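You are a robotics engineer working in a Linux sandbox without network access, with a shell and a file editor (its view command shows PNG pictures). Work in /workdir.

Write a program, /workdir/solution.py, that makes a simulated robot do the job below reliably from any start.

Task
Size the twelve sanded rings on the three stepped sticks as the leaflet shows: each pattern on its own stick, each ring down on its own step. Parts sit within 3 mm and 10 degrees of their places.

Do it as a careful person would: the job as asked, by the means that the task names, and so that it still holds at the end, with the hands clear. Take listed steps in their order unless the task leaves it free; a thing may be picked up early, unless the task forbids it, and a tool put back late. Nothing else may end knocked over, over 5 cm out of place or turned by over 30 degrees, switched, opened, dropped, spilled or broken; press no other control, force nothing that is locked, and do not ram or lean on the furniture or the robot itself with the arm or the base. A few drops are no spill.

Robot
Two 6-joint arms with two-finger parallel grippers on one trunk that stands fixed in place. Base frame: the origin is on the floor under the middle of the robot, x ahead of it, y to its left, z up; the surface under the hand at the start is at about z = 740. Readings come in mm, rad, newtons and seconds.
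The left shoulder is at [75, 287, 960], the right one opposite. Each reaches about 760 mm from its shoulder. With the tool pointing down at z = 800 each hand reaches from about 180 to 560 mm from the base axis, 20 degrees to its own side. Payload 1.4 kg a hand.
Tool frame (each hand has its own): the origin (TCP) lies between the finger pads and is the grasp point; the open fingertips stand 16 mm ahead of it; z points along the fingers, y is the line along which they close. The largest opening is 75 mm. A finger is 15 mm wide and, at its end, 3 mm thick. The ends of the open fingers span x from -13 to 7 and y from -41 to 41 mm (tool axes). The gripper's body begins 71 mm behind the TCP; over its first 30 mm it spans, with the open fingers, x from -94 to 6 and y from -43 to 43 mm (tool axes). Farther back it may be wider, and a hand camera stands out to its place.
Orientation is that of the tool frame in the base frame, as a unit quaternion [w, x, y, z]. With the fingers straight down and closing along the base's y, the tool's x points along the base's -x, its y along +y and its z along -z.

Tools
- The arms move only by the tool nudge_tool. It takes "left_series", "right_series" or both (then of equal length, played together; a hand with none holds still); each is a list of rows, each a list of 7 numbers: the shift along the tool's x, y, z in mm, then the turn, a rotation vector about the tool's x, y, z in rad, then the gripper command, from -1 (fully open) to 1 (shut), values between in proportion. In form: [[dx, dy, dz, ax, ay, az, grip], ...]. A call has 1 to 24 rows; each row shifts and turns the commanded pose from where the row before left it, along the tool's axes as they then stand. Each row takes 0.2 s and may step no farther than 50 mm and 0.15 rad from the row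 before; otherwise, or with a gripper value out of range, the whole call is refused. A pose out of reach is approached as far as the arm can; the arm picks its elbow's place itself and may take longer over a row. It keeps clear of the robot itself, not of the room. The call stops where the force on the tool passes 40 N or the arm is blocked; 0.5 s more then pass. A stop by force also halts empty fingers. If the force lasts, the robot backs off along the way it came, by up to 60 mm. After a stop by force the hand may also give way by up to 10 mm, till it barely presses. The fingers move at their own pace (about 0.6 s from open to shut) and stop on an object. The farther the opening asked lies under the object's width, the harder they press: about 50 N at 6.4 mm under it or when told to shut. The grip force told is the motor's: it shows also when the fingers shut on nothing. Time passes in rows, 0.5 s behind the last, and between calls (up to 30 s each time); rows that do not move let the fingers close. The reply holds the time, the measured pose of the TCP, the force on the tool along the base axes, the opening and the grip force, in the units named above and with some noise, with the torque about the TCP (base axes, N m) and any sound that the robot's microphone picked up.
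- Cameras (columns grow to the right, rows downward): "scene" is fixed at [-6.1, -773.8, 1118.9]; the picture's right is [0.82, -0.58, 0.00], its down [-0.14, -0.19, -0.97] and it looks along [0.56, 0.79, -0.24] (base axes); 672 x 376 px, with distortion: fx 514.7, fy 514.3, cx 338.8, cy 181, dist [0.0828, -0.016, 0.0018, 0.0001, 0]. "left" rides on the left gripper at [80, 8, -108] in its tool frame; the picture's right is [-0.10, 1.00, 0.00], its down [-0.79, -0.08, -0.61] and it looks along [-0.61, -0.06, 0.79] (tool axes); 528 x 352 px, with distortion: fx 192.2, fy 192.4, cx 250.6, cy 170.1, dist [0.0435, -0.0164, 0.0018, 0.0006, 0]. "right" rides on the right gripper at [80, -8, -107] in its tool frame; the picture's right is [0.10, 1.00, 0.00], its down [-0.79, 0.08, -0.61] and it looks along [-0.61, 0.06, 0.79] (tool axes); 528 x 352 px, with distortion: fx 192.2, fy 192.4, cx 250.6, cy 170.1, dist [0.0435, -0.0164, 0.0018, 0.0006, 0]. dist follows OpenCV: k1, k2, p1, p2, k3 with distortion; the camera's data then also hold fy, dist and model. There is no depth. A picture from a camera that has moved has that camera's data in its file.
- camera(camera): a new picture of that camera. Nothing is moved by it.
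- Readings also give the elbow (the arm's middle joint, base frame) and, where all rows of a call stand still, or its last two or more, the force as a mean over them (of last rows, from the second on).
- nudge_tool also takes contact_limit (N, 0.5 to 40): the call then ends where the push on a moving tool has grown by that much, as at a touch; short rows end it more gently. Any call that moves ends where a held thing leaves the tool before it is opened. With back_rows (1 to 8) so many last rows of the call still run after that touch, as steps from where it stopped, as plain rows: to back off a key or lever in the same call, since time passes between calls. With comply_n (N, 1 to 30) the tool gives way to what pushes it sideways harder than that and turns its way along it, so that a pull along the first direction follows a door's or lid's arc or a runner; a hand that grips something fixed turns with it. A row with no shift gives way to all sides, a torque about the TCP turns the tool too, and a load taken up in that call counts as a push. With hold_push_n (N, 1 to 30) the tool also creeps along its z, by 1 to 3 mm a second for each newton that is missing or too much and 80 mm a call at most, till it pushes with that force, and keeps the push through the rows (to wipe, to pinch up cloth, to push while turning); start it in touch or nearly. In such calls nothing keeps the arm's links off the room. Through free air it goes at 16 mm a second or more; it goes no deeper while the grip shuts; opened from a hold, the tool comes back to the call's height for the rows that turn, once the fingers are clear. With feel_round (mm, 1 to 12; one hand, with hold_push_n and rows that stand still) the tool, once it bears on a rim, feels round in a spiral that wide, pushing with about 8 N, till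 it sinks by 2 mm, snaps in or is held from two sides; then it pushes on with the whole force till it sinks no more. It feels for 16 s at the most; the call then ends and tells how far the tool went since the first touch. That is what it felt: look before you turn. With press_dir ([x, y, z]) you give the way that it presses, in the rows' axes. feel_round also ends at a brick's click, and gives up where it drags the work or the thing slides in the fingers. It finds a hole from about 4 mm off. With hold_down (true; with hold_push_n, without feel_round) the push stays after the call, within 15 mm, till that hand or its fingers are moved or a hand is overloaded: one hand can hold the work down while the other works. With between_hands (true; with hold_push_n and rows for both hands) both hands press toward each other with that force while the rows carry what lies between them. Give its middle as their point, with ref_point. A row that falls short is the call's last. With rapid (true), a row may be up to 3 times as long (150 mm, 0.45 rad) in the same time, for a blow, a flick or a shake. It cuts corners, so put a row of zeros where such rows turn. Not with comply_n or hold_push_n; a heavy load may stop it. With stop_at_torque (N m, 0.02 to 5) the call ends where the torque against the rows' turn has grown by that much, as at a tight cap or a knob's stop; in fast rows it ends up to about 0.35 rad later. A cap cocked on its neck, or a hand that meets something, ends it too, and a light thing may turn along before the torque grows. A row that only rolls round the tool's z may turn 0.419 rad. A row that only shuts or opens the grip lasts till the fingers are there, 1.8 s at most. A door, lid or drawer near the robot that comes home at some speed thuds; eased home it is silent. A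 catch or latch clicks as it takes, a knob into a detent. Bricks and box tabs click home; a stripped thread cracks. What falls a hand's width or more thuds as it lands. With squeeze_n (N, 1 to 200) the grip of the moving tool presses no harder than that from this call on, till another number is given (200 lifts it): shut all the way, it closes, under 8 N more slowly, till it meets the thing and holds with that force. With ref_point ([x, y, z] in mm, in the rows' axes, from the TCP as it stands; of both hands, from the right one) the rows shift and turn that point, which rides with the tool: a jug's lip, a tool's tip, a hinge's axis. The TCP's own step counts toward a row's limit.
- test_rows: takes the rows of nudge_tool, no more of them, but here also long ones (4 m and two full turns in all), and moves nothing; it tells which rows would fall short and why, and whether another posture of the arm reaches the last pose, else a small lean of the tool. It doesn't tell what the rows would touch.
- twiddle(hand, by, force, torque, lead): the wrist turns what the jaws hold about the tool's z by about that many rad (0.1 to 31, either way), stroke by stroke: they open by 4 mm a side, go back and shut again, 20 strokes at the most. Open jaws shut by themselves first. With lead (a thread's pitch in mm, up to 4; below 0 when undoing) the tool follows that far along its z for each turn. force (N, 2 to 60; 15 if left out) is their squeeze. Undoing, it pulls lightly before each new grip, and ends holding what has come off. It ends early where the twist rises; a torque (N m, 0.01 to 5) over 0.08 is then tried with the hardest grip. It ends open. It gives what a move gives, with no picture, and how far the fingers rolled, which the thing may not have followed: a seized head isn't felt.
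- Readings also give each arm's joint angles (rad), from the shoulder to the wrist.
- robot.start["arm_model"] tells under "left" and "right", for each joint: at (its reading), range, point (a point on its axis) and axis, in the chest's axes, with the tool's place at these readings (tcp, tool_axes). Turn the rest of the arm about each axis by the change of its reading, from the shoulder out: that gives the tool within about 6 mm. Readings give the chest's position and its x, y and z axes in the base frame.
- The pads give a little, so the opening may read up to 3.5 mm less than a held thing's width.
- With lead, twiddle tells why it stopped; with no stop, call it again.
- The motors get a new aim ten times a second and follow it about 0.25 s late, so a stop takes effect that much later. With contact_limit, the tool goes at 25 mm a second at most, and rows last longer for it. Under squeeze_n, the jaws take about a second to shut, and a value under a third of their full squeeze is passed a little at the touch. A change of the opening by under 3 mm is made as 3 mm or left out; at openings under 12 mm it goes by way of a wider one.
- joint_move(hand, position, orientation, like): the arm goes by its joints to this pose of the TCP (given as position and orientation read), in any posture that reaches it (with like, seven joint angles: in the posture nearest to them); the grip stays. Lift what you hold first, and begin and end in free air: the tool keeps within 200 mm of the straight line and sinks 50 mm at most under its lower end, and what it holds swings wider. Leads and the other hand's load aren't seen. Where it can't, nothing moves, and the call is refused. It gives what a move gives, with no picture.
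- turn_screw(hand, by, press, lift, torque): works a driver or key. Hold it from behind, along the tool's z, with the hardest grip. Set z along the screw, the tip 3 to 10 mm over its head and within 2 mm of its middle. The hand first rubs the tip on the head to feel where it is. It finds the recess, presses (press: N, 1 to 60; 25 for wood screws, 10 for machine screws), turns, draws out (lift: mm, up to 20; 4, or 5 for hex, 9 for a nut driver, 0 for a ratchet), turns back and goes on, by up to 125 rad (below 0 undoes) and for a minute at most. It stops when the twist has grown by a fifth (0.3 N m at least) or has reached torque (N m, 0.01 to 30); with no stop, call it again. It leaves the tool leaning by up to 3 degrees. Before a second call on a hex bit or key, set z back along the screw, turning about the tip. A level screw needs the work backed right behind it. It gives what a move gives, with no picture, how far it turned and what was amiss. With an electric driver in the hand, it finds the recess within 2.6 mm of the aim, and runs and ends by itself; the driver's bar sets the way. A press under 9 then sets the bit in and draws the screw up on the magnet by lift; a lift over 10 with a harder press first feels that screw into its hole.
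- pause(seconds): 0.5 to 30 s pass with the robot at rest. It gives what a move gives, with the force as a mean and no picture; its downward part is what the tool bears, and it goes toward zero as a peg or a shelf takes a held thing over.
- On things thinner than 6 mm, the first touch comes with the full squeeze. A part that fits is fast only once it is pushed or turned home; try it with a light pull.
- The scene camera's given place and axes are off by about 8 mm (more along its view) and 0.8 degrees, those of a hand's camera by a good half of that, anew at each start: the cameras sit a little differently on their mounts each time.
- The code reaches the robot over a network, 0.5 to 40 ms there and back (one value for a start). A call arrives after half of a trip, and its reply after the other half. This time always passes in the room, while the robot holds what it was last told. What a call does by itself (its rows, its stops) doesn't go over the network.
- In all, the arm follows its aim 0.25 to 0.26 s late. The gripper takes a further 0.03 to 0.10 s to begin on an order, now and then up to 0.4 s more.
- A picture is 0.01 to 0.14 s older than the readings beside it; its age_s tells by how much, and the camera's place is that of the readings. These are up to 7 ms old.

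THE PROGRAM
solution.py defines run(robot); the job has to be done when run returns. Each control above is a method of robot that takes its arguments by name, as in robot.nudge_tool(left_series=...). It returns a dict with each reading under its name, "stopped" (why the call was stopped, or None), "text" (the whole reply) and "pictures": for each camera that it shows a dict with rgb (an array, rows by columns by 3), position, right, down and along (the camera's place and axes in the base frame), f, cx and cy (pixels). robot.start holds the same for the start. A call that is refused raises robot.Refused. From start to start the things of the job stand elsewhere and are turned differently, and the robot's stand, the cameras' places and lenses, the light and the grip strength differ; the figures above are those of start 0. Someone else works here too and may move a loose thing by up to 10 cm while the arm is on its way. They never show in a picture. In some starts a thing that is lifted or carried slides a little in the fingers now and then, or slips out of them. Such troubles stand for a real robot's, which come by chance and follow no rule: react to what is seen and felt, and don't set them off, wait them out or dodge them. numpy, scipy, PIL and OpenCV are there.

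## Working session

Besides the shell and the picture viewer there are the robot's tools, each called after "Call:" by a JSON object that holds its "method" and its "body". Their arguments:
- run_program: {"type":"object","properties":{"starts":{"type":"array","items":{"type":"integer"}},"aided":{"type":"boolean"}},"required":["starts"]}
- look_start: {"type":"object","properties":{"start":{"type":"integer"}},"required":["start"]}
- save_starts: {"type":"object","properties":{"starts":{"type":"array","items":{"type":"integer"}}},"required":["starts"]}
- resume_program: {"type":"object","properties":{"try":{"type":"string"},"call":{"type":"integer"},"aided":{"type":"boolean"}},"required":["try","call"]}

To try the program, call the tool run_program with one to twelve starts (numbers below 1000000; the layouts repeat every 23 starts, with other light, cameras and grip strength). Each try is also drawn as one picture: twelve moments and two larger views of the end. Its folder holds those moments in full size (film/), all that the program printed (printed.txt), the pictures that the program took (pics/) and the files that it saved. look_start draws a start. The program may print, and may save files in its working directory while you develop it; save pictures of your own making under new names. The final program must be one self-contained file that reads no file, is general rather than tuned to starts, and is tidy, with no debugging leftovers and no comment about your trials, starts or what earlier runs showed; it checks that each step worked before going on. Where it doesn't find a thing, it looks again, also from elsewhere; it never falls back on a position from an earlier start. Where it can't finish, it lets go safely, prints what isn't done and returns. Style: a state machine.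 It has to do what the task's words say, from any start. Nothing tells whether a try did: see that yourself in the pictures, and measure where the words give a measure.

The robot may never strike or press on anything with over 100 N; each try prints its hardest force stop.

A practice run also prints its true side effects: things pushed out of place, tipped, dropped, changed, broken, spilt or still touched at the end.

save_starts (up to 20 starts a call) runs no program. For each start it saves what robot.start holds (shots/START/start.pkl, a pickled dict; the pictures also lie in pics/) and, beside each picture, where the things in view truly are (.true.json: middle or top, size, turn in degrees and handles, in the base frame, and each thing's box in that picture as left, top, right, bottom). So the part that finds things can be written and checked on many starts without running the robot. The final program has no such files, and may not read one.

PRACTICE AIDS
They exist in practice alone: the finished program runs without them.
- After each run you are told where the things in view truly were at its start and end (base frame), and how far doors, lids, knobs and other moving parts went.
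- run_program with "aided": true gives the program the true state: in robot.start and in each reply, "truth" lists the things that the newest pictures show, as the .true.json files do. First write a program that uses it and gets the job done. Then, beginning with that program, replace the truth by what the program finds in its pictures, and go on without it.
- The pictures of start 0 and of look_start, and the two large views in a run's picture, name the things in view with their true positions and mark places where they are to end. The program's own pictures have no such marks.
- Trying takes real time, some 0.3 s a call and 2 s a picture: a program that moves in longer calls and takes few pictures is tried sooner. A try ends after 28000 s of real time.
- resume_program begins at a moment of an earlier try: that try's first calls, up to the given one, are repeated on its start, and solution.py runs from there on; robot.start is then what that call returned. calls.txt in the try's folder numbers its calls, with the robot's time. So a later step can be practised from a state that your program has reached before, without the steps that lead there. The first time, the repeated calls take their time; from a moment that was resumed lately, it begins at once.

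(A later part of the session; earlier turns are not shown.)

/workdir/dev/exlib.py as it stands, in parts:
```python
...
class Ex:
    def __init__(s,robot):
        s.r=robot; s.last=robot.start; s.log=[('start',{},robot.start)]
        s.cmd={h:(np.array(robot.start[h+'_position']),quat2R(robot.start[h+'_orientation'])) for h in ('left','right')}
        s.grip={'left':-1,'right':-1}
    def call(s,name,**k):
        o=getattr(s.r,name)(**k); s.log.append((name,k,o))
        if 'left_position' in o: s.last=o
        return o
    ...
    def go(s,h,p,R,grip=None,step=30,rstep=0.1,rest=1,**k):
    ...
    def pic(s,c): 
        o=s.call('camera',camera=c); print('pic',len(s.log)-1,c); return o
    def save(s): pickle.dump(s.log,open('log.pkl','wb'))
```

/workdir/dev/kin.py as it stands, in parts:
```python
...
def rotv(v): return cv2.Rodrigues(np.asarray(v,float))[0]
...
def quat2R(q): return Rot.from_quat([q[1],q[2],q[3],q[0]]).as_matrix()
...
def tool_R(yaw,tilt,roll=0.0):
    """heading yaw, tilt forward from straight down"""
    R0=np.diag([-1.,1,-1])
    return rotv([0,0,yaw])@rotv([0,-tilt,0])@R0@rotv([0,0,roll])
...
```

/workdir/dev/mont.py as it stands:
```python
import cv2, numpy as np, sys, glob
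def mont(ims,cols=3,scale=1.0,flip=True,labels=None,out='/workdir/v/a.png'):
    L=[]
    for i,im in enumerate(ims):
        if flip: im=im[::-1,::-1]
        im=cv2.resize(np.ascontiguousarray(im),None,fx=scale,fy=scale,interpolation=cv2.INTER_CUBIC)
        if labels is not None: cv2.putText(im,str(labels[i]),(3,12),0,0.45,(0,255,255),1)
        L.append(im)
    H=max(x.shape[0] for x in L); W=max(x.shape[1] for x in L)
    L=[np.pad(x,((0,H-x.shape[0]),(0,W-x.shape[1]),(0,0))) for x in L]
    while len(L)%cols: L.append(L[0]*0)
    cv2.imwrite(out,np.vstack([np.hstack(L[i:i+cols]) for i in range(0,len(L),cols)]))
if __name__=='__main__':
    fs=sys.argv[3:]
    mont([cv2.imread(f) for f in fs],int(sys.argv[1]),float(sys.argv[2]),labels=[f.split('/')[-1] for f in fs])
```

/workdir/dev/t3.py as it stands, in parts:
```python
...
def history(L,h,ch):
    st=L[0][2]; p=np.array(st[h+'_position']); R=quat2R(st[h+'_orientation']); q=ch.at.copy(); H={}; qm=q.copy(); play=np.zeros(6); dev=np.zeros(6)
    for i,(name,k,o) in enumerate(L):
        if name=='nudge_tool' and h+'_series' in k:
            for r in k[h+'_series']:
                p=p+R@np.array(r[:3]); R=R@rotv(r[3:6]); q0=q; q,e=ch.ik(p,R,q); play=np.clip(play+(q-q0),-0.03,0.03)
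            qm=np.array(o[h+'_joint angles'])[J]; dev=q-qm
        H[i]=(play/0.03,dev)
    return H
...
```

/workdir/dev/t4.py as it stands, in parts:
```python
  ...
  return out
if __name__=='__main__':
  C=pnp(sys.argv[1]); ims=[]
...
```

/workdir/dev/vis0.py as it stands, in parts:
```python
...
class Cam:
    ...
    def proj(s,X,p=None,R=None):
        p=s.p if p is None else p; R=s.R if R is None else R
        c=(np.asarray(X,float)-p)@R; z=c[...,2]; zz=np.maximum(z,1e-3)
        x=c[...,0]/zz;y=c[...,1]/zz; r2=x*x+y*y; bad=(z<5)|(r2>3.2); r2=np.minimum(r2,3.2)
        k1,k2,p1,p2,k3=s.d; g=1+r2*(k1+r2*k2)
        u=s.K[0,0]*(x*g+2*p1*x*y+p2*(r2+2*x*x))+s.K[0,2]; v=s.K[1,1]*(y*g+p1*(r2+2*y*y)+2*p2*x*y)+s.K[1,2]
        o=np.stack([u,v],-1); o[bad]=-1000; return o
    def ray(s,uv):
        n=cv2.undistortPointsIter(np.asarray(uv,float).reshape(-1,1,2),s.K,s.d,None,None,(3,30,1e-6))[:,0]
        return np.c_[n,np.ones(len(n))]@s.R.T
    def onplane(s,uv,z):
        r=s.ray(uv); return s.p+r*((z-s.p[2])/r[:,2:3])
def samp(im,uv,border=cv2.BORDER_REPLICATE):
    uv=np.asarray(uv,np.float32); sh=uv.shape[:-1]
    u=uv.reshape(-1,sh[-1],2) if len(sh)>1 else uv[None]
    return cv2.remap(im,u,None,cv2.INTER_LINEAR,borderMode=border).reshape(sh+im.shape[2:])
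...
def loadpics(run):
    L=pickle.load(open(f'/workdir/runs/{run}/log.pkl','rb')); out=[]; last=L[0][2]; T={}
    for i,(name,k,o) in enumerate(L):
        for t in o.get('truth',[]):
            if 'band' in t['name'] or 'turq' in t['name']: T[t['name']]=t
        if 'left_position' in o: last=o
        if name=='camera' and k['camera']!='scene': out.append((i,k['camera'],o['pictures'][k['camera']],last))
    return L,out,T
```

View /workdir/v/a.png

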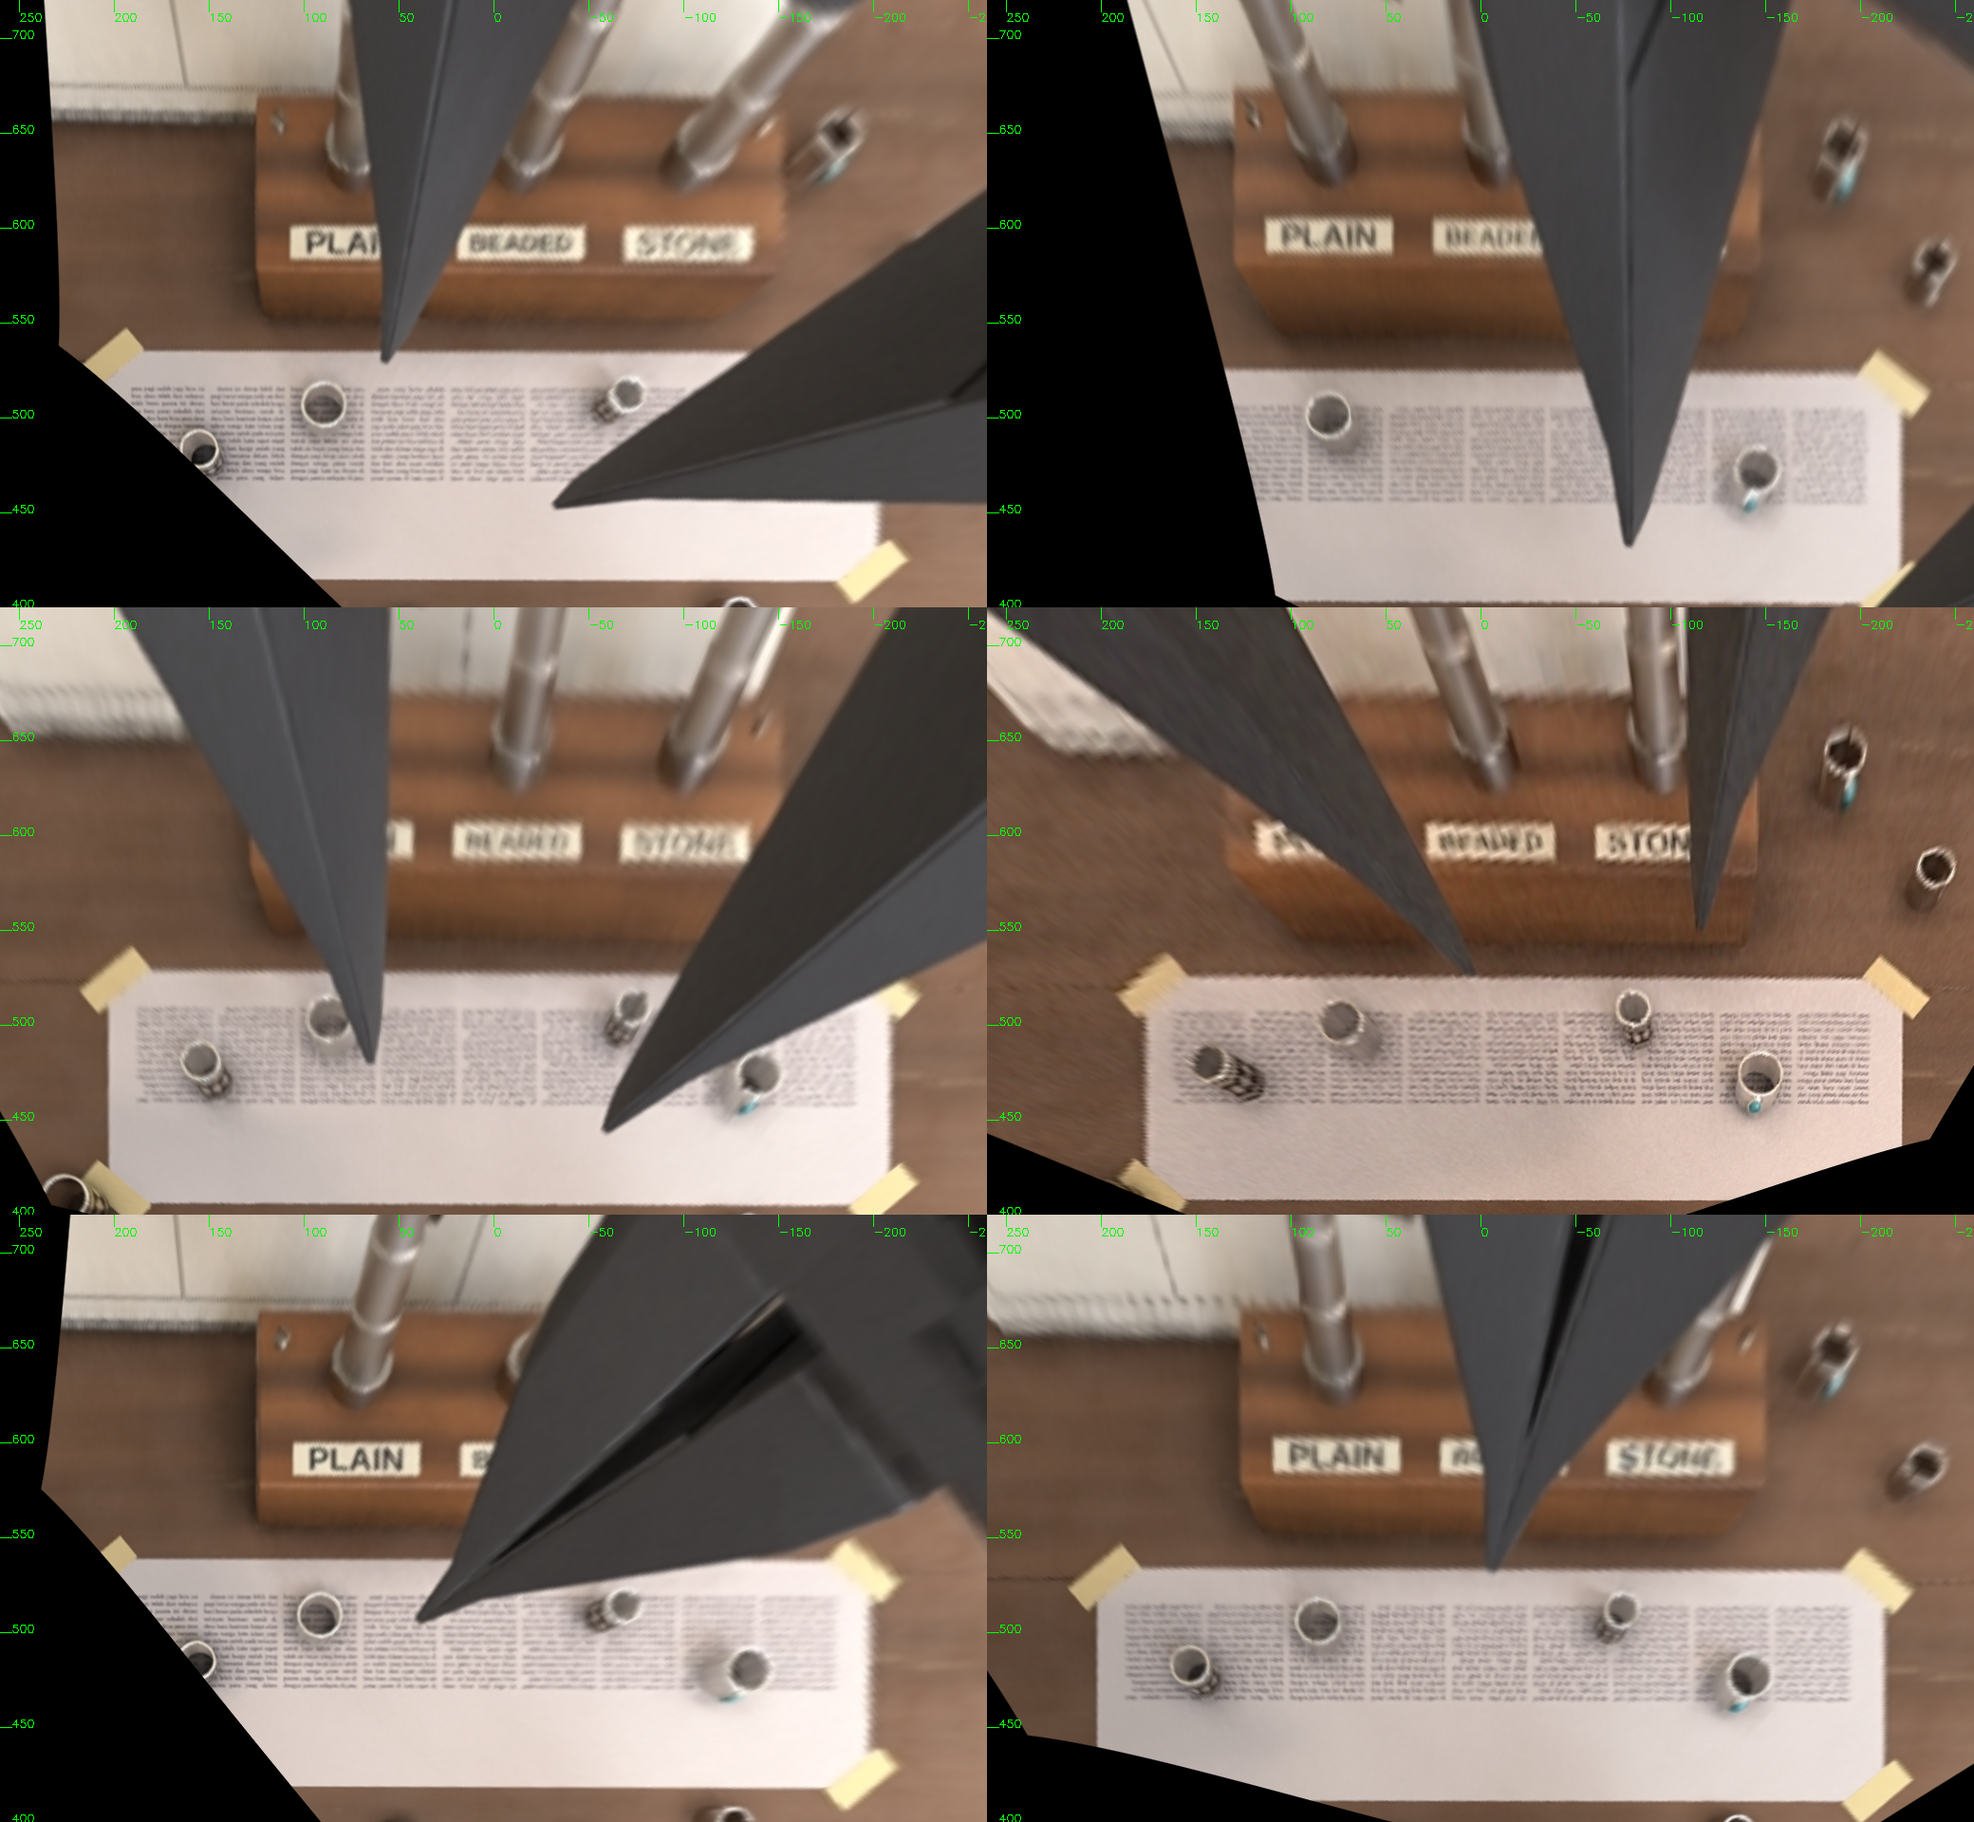

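```bash
cd /workdir/dev; cat > t5.py <<'EOF'
from vis0 import *
import json
def scenecam(i):
    s=pickle.load(open(f'/workdir/shots/{i}/start.pkl','rb')); c=Cam(s['pictures']['scene'])
    T=[t for t in json.load(open(f'/workdir/shots/{i}/pics/000_scene.true.json'))['things'] if 'band' in t['name']]
    X=np.array([t['centre'] for t in T]); uv=np.array([[(t['box'][0]+t['box'][2])/2,(t['box'][1]+t['box'][3])/2] for t in T])
    f=lambda v:np.r_[(c.proj(X,c.p+v[:3],rotv(v[3:]/600)@c.R)-uv).ravel()/0.5,v/8]
    v=least_squares(f,np.zeros(6),loss='soft_l1').x
    c.p=c.p+v[:3]; c.R=rotv(v[3:]/600)@c.R
    return c
if __name__=='__main__':
    c=scenecam(0); px=lambda a:(np.array(a,float)+0.5)/4-0.5+[210,90]
    uv=px([[873,63],[1596,136],[1298,822]])
    def f(v):
        x0,y0,a,W,H=v; up=np.array([np.sin(a),0,np.cos(a)])*H
        return (c.proj(np.array([[x0,y0+W/2,743]+up,[x0,y0-W/2,743]+up,[x0,y0-W/2,743]]))-uv).ravel()
    o=least_squares(f,[690,0,0.4,400,280]); print(o.x,o.fun)
    print('paper',c.onplane(px([[100,585],[315,530],[870,835],[615,930]]),740.5))
    print('stand foot',c.onplane(px([[756,738],[897,692],[424,565]]),740))
    for z in (762,764): print('stand top',c.onplane(px([[756,682],[897,645],[424,533]]),z), c.onplane(px([[553,530],[656,574],[768,622]]),z))
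    b=c.onplane(px([[553,530],[656,574],[768,622]]),763); r=c.ray(px([[555,342],[657,376],[772,410]]))
    print(c.p+r*(np.linalg.norm((b-c.p)[:,:2],axis=1)/np.linalg.norm(r[:,:2],axis=1))[:,None])
    from mont import mont
    x0,y0,a,W,H=o.x; U=np.arange(-W/2-10,W/2+10,0.25); V=np.arange(H+10,-10,-0.25)
    X=np.array([x0,y0,743])+V[:,None,None]*np.array([np.sin(a),0,np.cos(a)])+U[None,:,None]*np.array([0,-1,0])
    im=samp(c.rgb[...,::-1].copy(),c.proj(X))
    for u in range(-200,201,20): k=int((u-U[0])*4); cv2.line(im,(k,0),(k,20),(0,0,255)); cv2.putText(im,str(u),(k,32),0,0.4,(0,0,255))
    for v in range(0,300,20): k=int((V[0]-v)*4); cv2.line(im,(0,k),(20,k),(0,0,255)); cv2.putText(im,str(v),(20,k),0,0.4,(0,0,255))
    mont([im],1,1,False); print(U[0],V[0])
EOF
python3 t5.py
```

```text
[ 695.55 -122.39    0.55  411.82  306.54] [-0.03  0.26  0.02 -0.19  0.    0.  ]
paper [[ 421.02  209.81  740.5 ]
 [ 561.57  225.84  740.5 ]
 [ 549.93 -238.75  740.5 ]
 [ 420.75 -240.78  740.5 ]]
stand foot [[ 575.86 -142.03  740.  ]
 [ 665.   -139.7   740.  ]
 [ 580.72  138.24  740.  ]]
stand top [[ 582.46 -133.79  762.  ]
 [ 666.57 -136.96  762.  ]
 [ 575.2   129.21  762.  ]] [[635.94  93.11 762.  ]
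 [636.68   4.23 762.  ]
 [637.33 -80.48 762.  ]]
stand top [[ 579.15 -137.45  764.  ]
 [ 662.79 -140.6   764.  ]
 [ 571.93  124.05  764.  ]] [[632.33  88.16 764.  ]
 [633.06  -0.22 764.  ]
 [633.71 -84.44 764.  ]]
[[634.61  90.28 868.46]
 [634.     2.72 867.44]
 [634.8  -81.8  867.97]]
-215.90937256151255 316.5381973193781
```

View /workdir/v/a.png

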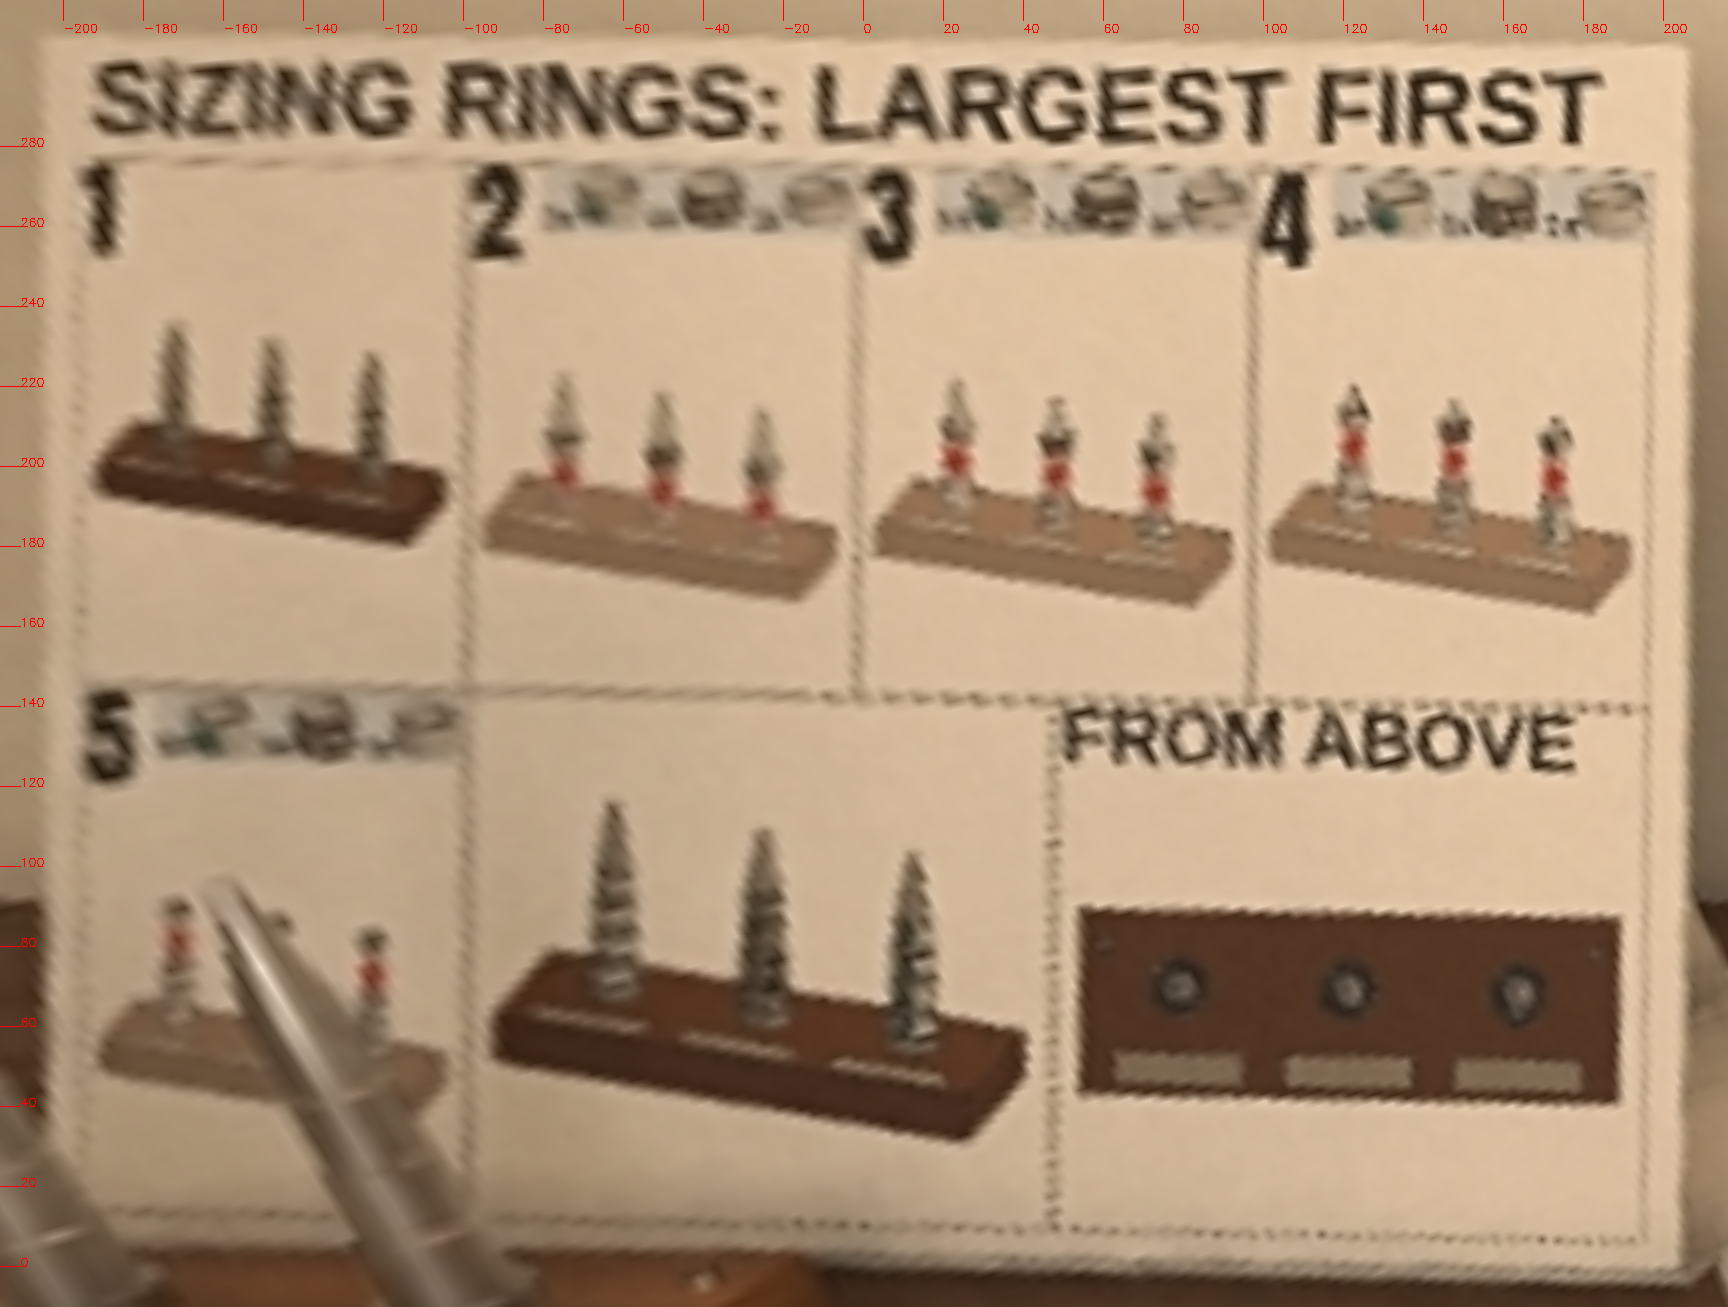

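```bash
cd /workdir/dev; cat > t6.py <<'EOF'
from vis0 import *
from mont import mont
L,P,T=loadpics('005_start3'); ims=[]
for op in (75,45):
    S=np.array([p[2]['rgb'] for p in P if p[1]=='right' and abs(p[3]['right_opening']-op)<2]).astype(np.float32)
    m=S.mean(0)[...,::-1]; m=np.clip(m*1.6,0,255).astype(np.uint8)[130:352,70:430]
    m=cv2.resize(m,None,fx=4,fy=4,interpolation=cv2.INTER_CUBIC)
    for u in range(80,430,20): k=int((u-70+.5)*4); cv2.line(m,(k,0),(k,10),(0,0,255)); cv2.putText(m,str(u),(k-10,22),0,0.4,(0,0,255))
    for v in range(140,352,20): k=int((v-130+.5)*4); cv2.line(m,(0,k),(10,k),(0,0,255)); cv2.putText(m,str(v),(10,k),0,0.4,(0,0,255))
    ims.append(m)
mont(ims,1,1,False)
im=cv2.imread('../shots/14/pics/000_scene.png')[60:250,220:400]; im2=cv2.imread('../shots/19/pics/000_scene.png')[40:230,200:380]
mont([np.clip(im*2.0,0,255).astype(np.uint8),np.clip(im2*2.0,0,255).astype(np.uint8)],2,4,False,out='../v/b.png')
EOF
python3 t6.py
```

```text
(no output)
```

View /workdir/v/a.png

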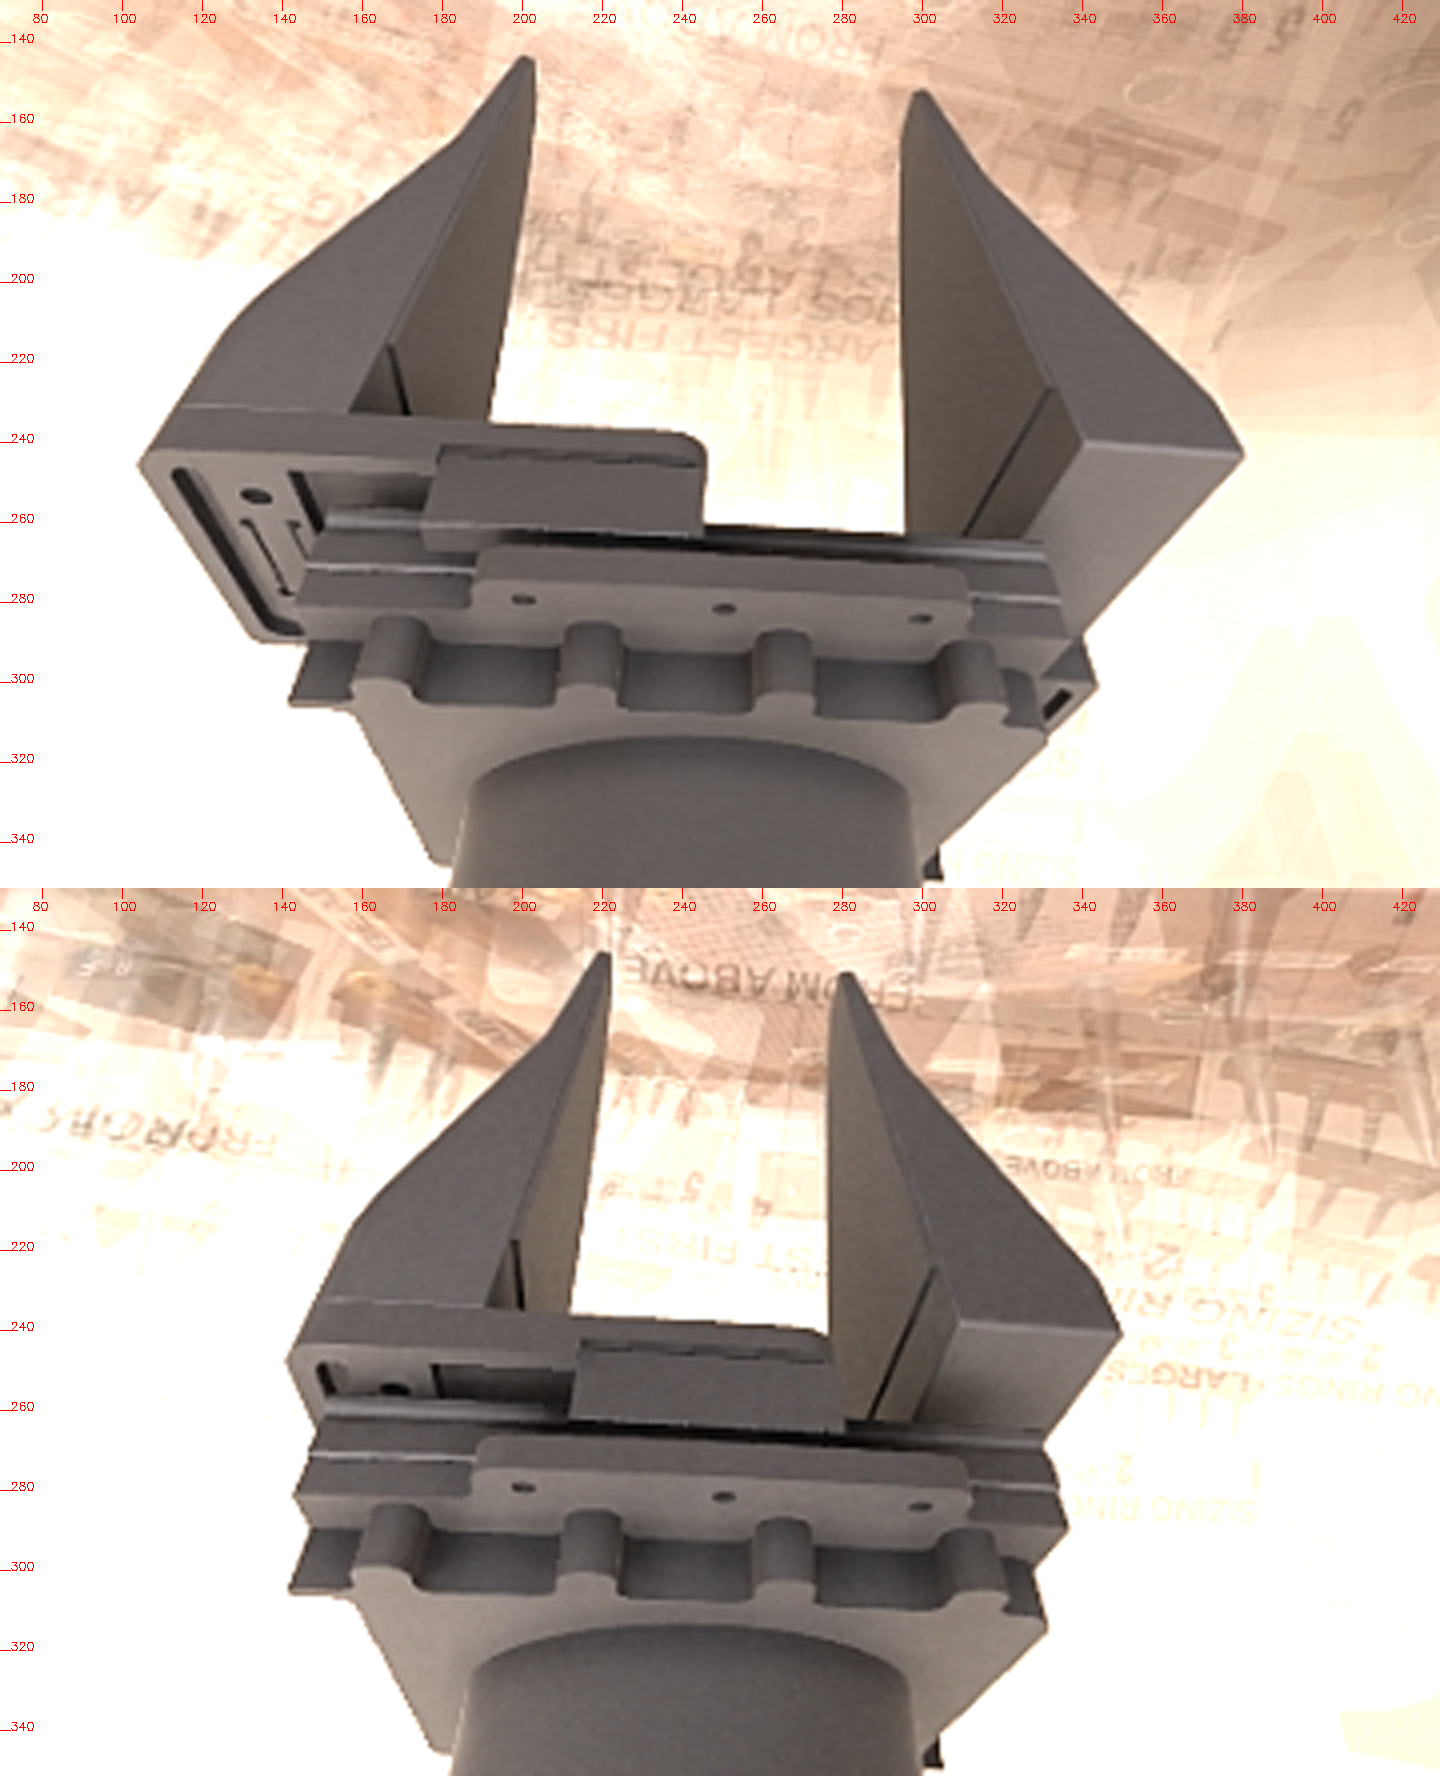

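View /workdir/v/b.png

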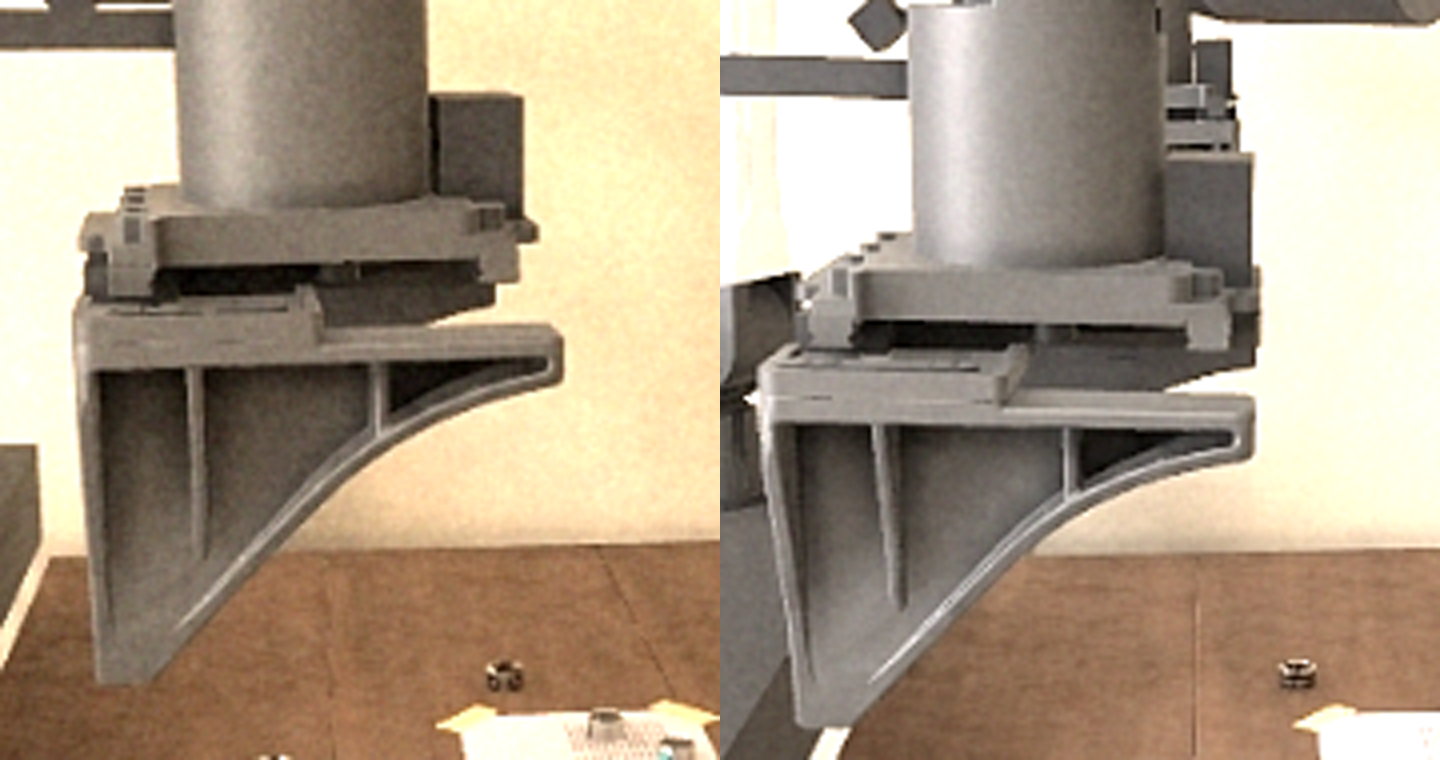

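```bash
cd /workdir/dev; cat > geo.py <<'EOF'
import numpy as np, cv2, pickle
from scipy.spatial.transform import Rotation
from kin import Chain, J, quat2R, tool_R, logr, rotv, unit
np.set_printoptions(precision=2,suppress=True,linewidth=170)
BENCH=740.0; UP=np.array([0,0,1.]); Z=2
class Shot:
    maps={}
    def __init__(s,pic):
        h,w=pic['rgb'].shape[:2]
        K=np.array([[pic['f'],0,pic['cx']],[0,pic['fy'],pic['cy']],[0,0,1.]])
        s.f=Z*pic['f']; s.c=Z*np.array([w-1-pic['cx'],h-1-pic['cy']]); s.size=np.array([Z*w,Z*h])
        key=(pic['f'],w)
        if key not in s.maps:
            Kn=np.array([[-s.f,0,s.c[0]],[0,-s.f,s.c[1]],[0,0,1]])
            mx,my=cv2.initUndistortRectifyMap(K,np.array(pic['dist'],float),None,Kn,tuple(s.size),cv2.CV_32FC1)
            s.maps[key]=mx,my,((mx>1)&(mx<w-2)&(my>1)&(my<h-2)).astype(np.uint8)
        mx,my,s.clear=s.maps[key]
        s.rgb=cv2.remap(pic['rgb'],mx,my,cv2.INTER_CUBIC,borderMode=cv2.BORDER_REPLICATE)
        s.gray=cv2.cvtColor(s.rgb,cv2.COLOR_RGB2GRAY)
        U,_,Vt=np.linalg.svd(np.array([-np.array(pic['right']),-np.array(pic['down']),pic['along']]).T); s.R=U@Vt; s.p=np.array(pic['position'],float)
    def proj(s,X):
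        c=(np.asarray(X,float)-s.p)@s.R
        return np.where(c[...,2:]>5,s.f*c[...,:2]/np.maximum(c[...,2:],5)+s.c,-1e4)
    def ray(s,uv):
        n=(np.asarray(uv,float)-s.c)/s.f
        return np.concatenate([n,np.ones(n.shape[:-1]+(1,))],-1)@s.R.T
    def onplane(s,uv,z):
        r=s.ray(uv); return s.p+r*((z-s.p[2])/r[...,2:])
    def slope(s,X,n):
        c=(X-s.p)@s.R
        return (s.f/c[:,2:]*np.c_[n,-(n*c[:,:2]).sum(1)/c[:,2]])@s.R.T
def samp(im,uv,inter=cv2.INTER_LINEAR):
    uv=np.asarray(uv,np.float32); sh=uv.shape[:-1]; n=int(np.prod(sh))
    if n==0: return np.zeros(sh+im.shape[2:],im.dtype)
    u=np.resize(uv.reshape(-1,2),(-(-n//1024),1024,2))
    return cv2.remap(im,u,None,inter).reshape((-1,)+im.shape[2:])[:n].reshape(sh+im.shape[2:])
def edges(s,X,T,N,pol,reach,img=None,clear=None,mincon=0.12):
    """returns index, image normal, offset px"""
    img=s.gray.astype(np.float32) if img is None else img
    clear=s.clear if clear is None else clear
    uv=s.proj(X); t=s.proj(X+0.2*T)-uv; t/=np.linalg.norm(t,axis=1,keepdims=True)+1e-9
    n=t[:,::-1]*[1,-1]; n*=np.sign(((s.proj(X+0.2*N)-uv)*n).sum(1)+1e-12)[:,None]
    k=np.arange(-reach-3,reach+4.)
    P=uv[:,None,None]+k[None,:,None,None]*n[:,None,None]+np.array([-3,-1,1,3.])[None,None,:,None]*t[:,None,None]
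    V=samp(img,P).mean(2); ok=samp(clear,P,cv2.INTER_NEAREST).min(2)>0
    G=(V[:,4:]+V[:,3:-1]-V[:,1:-3]-V[:,:-4])/2; G=np.where(pol[:,None]>0,G,np.abs(G))
    okk=ok[:,4:]&ok[:,:-4]; rel=G/(V[:,2:-2]+15)
    pk=(G[:,1:-1]>=G[:,2:])&(G[:,1:-1]>G[:,:-2])&okk[:,1:-1]
    kk=k[3:-3]; sc=np.where(pk,np.tanh(rel[:,1:-1]/0.5)*np.exp(-0.5*(kk/reach)**2),0); j=sc.argmax(1); i=np.arange(len(X))
    a,b,c=G[i,j],G[i,j+1],G[i,j+2]; d=kk[j]+0.5*(a-c)/np.minimum(a-2*b+c,-1e-6)
    good=(sc[i,j]>0)&(rel[i,j+1]>mincon)&ok[:,reach+3]
    return np.flatnonzero(good),n[good],d[good]
def loadrun(run):
    L=pickle.load(open(f'/workdir/runs/{run}/log.pkl','rb')); out=[]; last=L[0][2]; T={}
    for i,(name,k,o) in enumerate(L):
        for t in o.get('truth',[]):
            if 'band' in t['name'] or 'turq' in t['name']: T[t['name']]=t
        if 'left_position' in o: last=o
        if name=='camera' and k['camera']!='scene':
            s=Shot(o['pictures'][k['camera']]); s.i=i; s.hand=h=k['camera']; s.rd=last; s.opening=last[h+'_opening']; s.q=np.array(last[h+'_joint angles'])[J]
            s.tp=np.array(last[h+'_position']); s.tR=quat2R(last[h+'_orientation']); s.p0=s.p.copy(); s.R0=s.R.copy(); out.append(s)
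    return L,out,T
EOF
cat > e3.py <<'EOF'
def run(robot):
    import io,contextlib
    e=Ex(robot); d=np.radians
    with contextlib.redirect_stdout(io.StringIO()):
      try:
        park={'left':[280,380,1000],'right':[280,-380,1000]}
        for h in park: e.go(h,park[h],tool_R(0,d(10)))
        for h,sg in (('right',-1),('left',1)):
            e.go(h,[400,380*sg,1050],tool_R(0,d(65)),rest=2); e.pic(h)
            e.go(h,[400,380*sg,1050],tool_R(0,d(65)),grip=0.33,rest=5); e.pic(h)
            e.grip[h]=-1
            for p,y,t in [([400,250,930],0,10),([400,0,930],-10,10),([380,-100,900],-20,5),([480,100,900],-10,20),([500,300,900],-10,25),([540,0,910],-25,35),([560,150,910],-20,40),([420,0,820],-20,38),([420,250,820],-10,38)]:
                e.go(h,[p[0],p[1]*sg,max(p[2],900)],tool_R(d(y*sg),d(t)),rest=2)
                if p[2]<900: e.go(h,[p[0],p[1]*sg,p[2]],tool_R(d(y*sg),d(t)),rest=2)
                e.pic(h)
            e.go(h,park[h],tool_R(0,d(10)))
      finally: e.save()
EOF
cat kin.py exlib.py e3.py > ../solution.py
```

```text
(no output)
```

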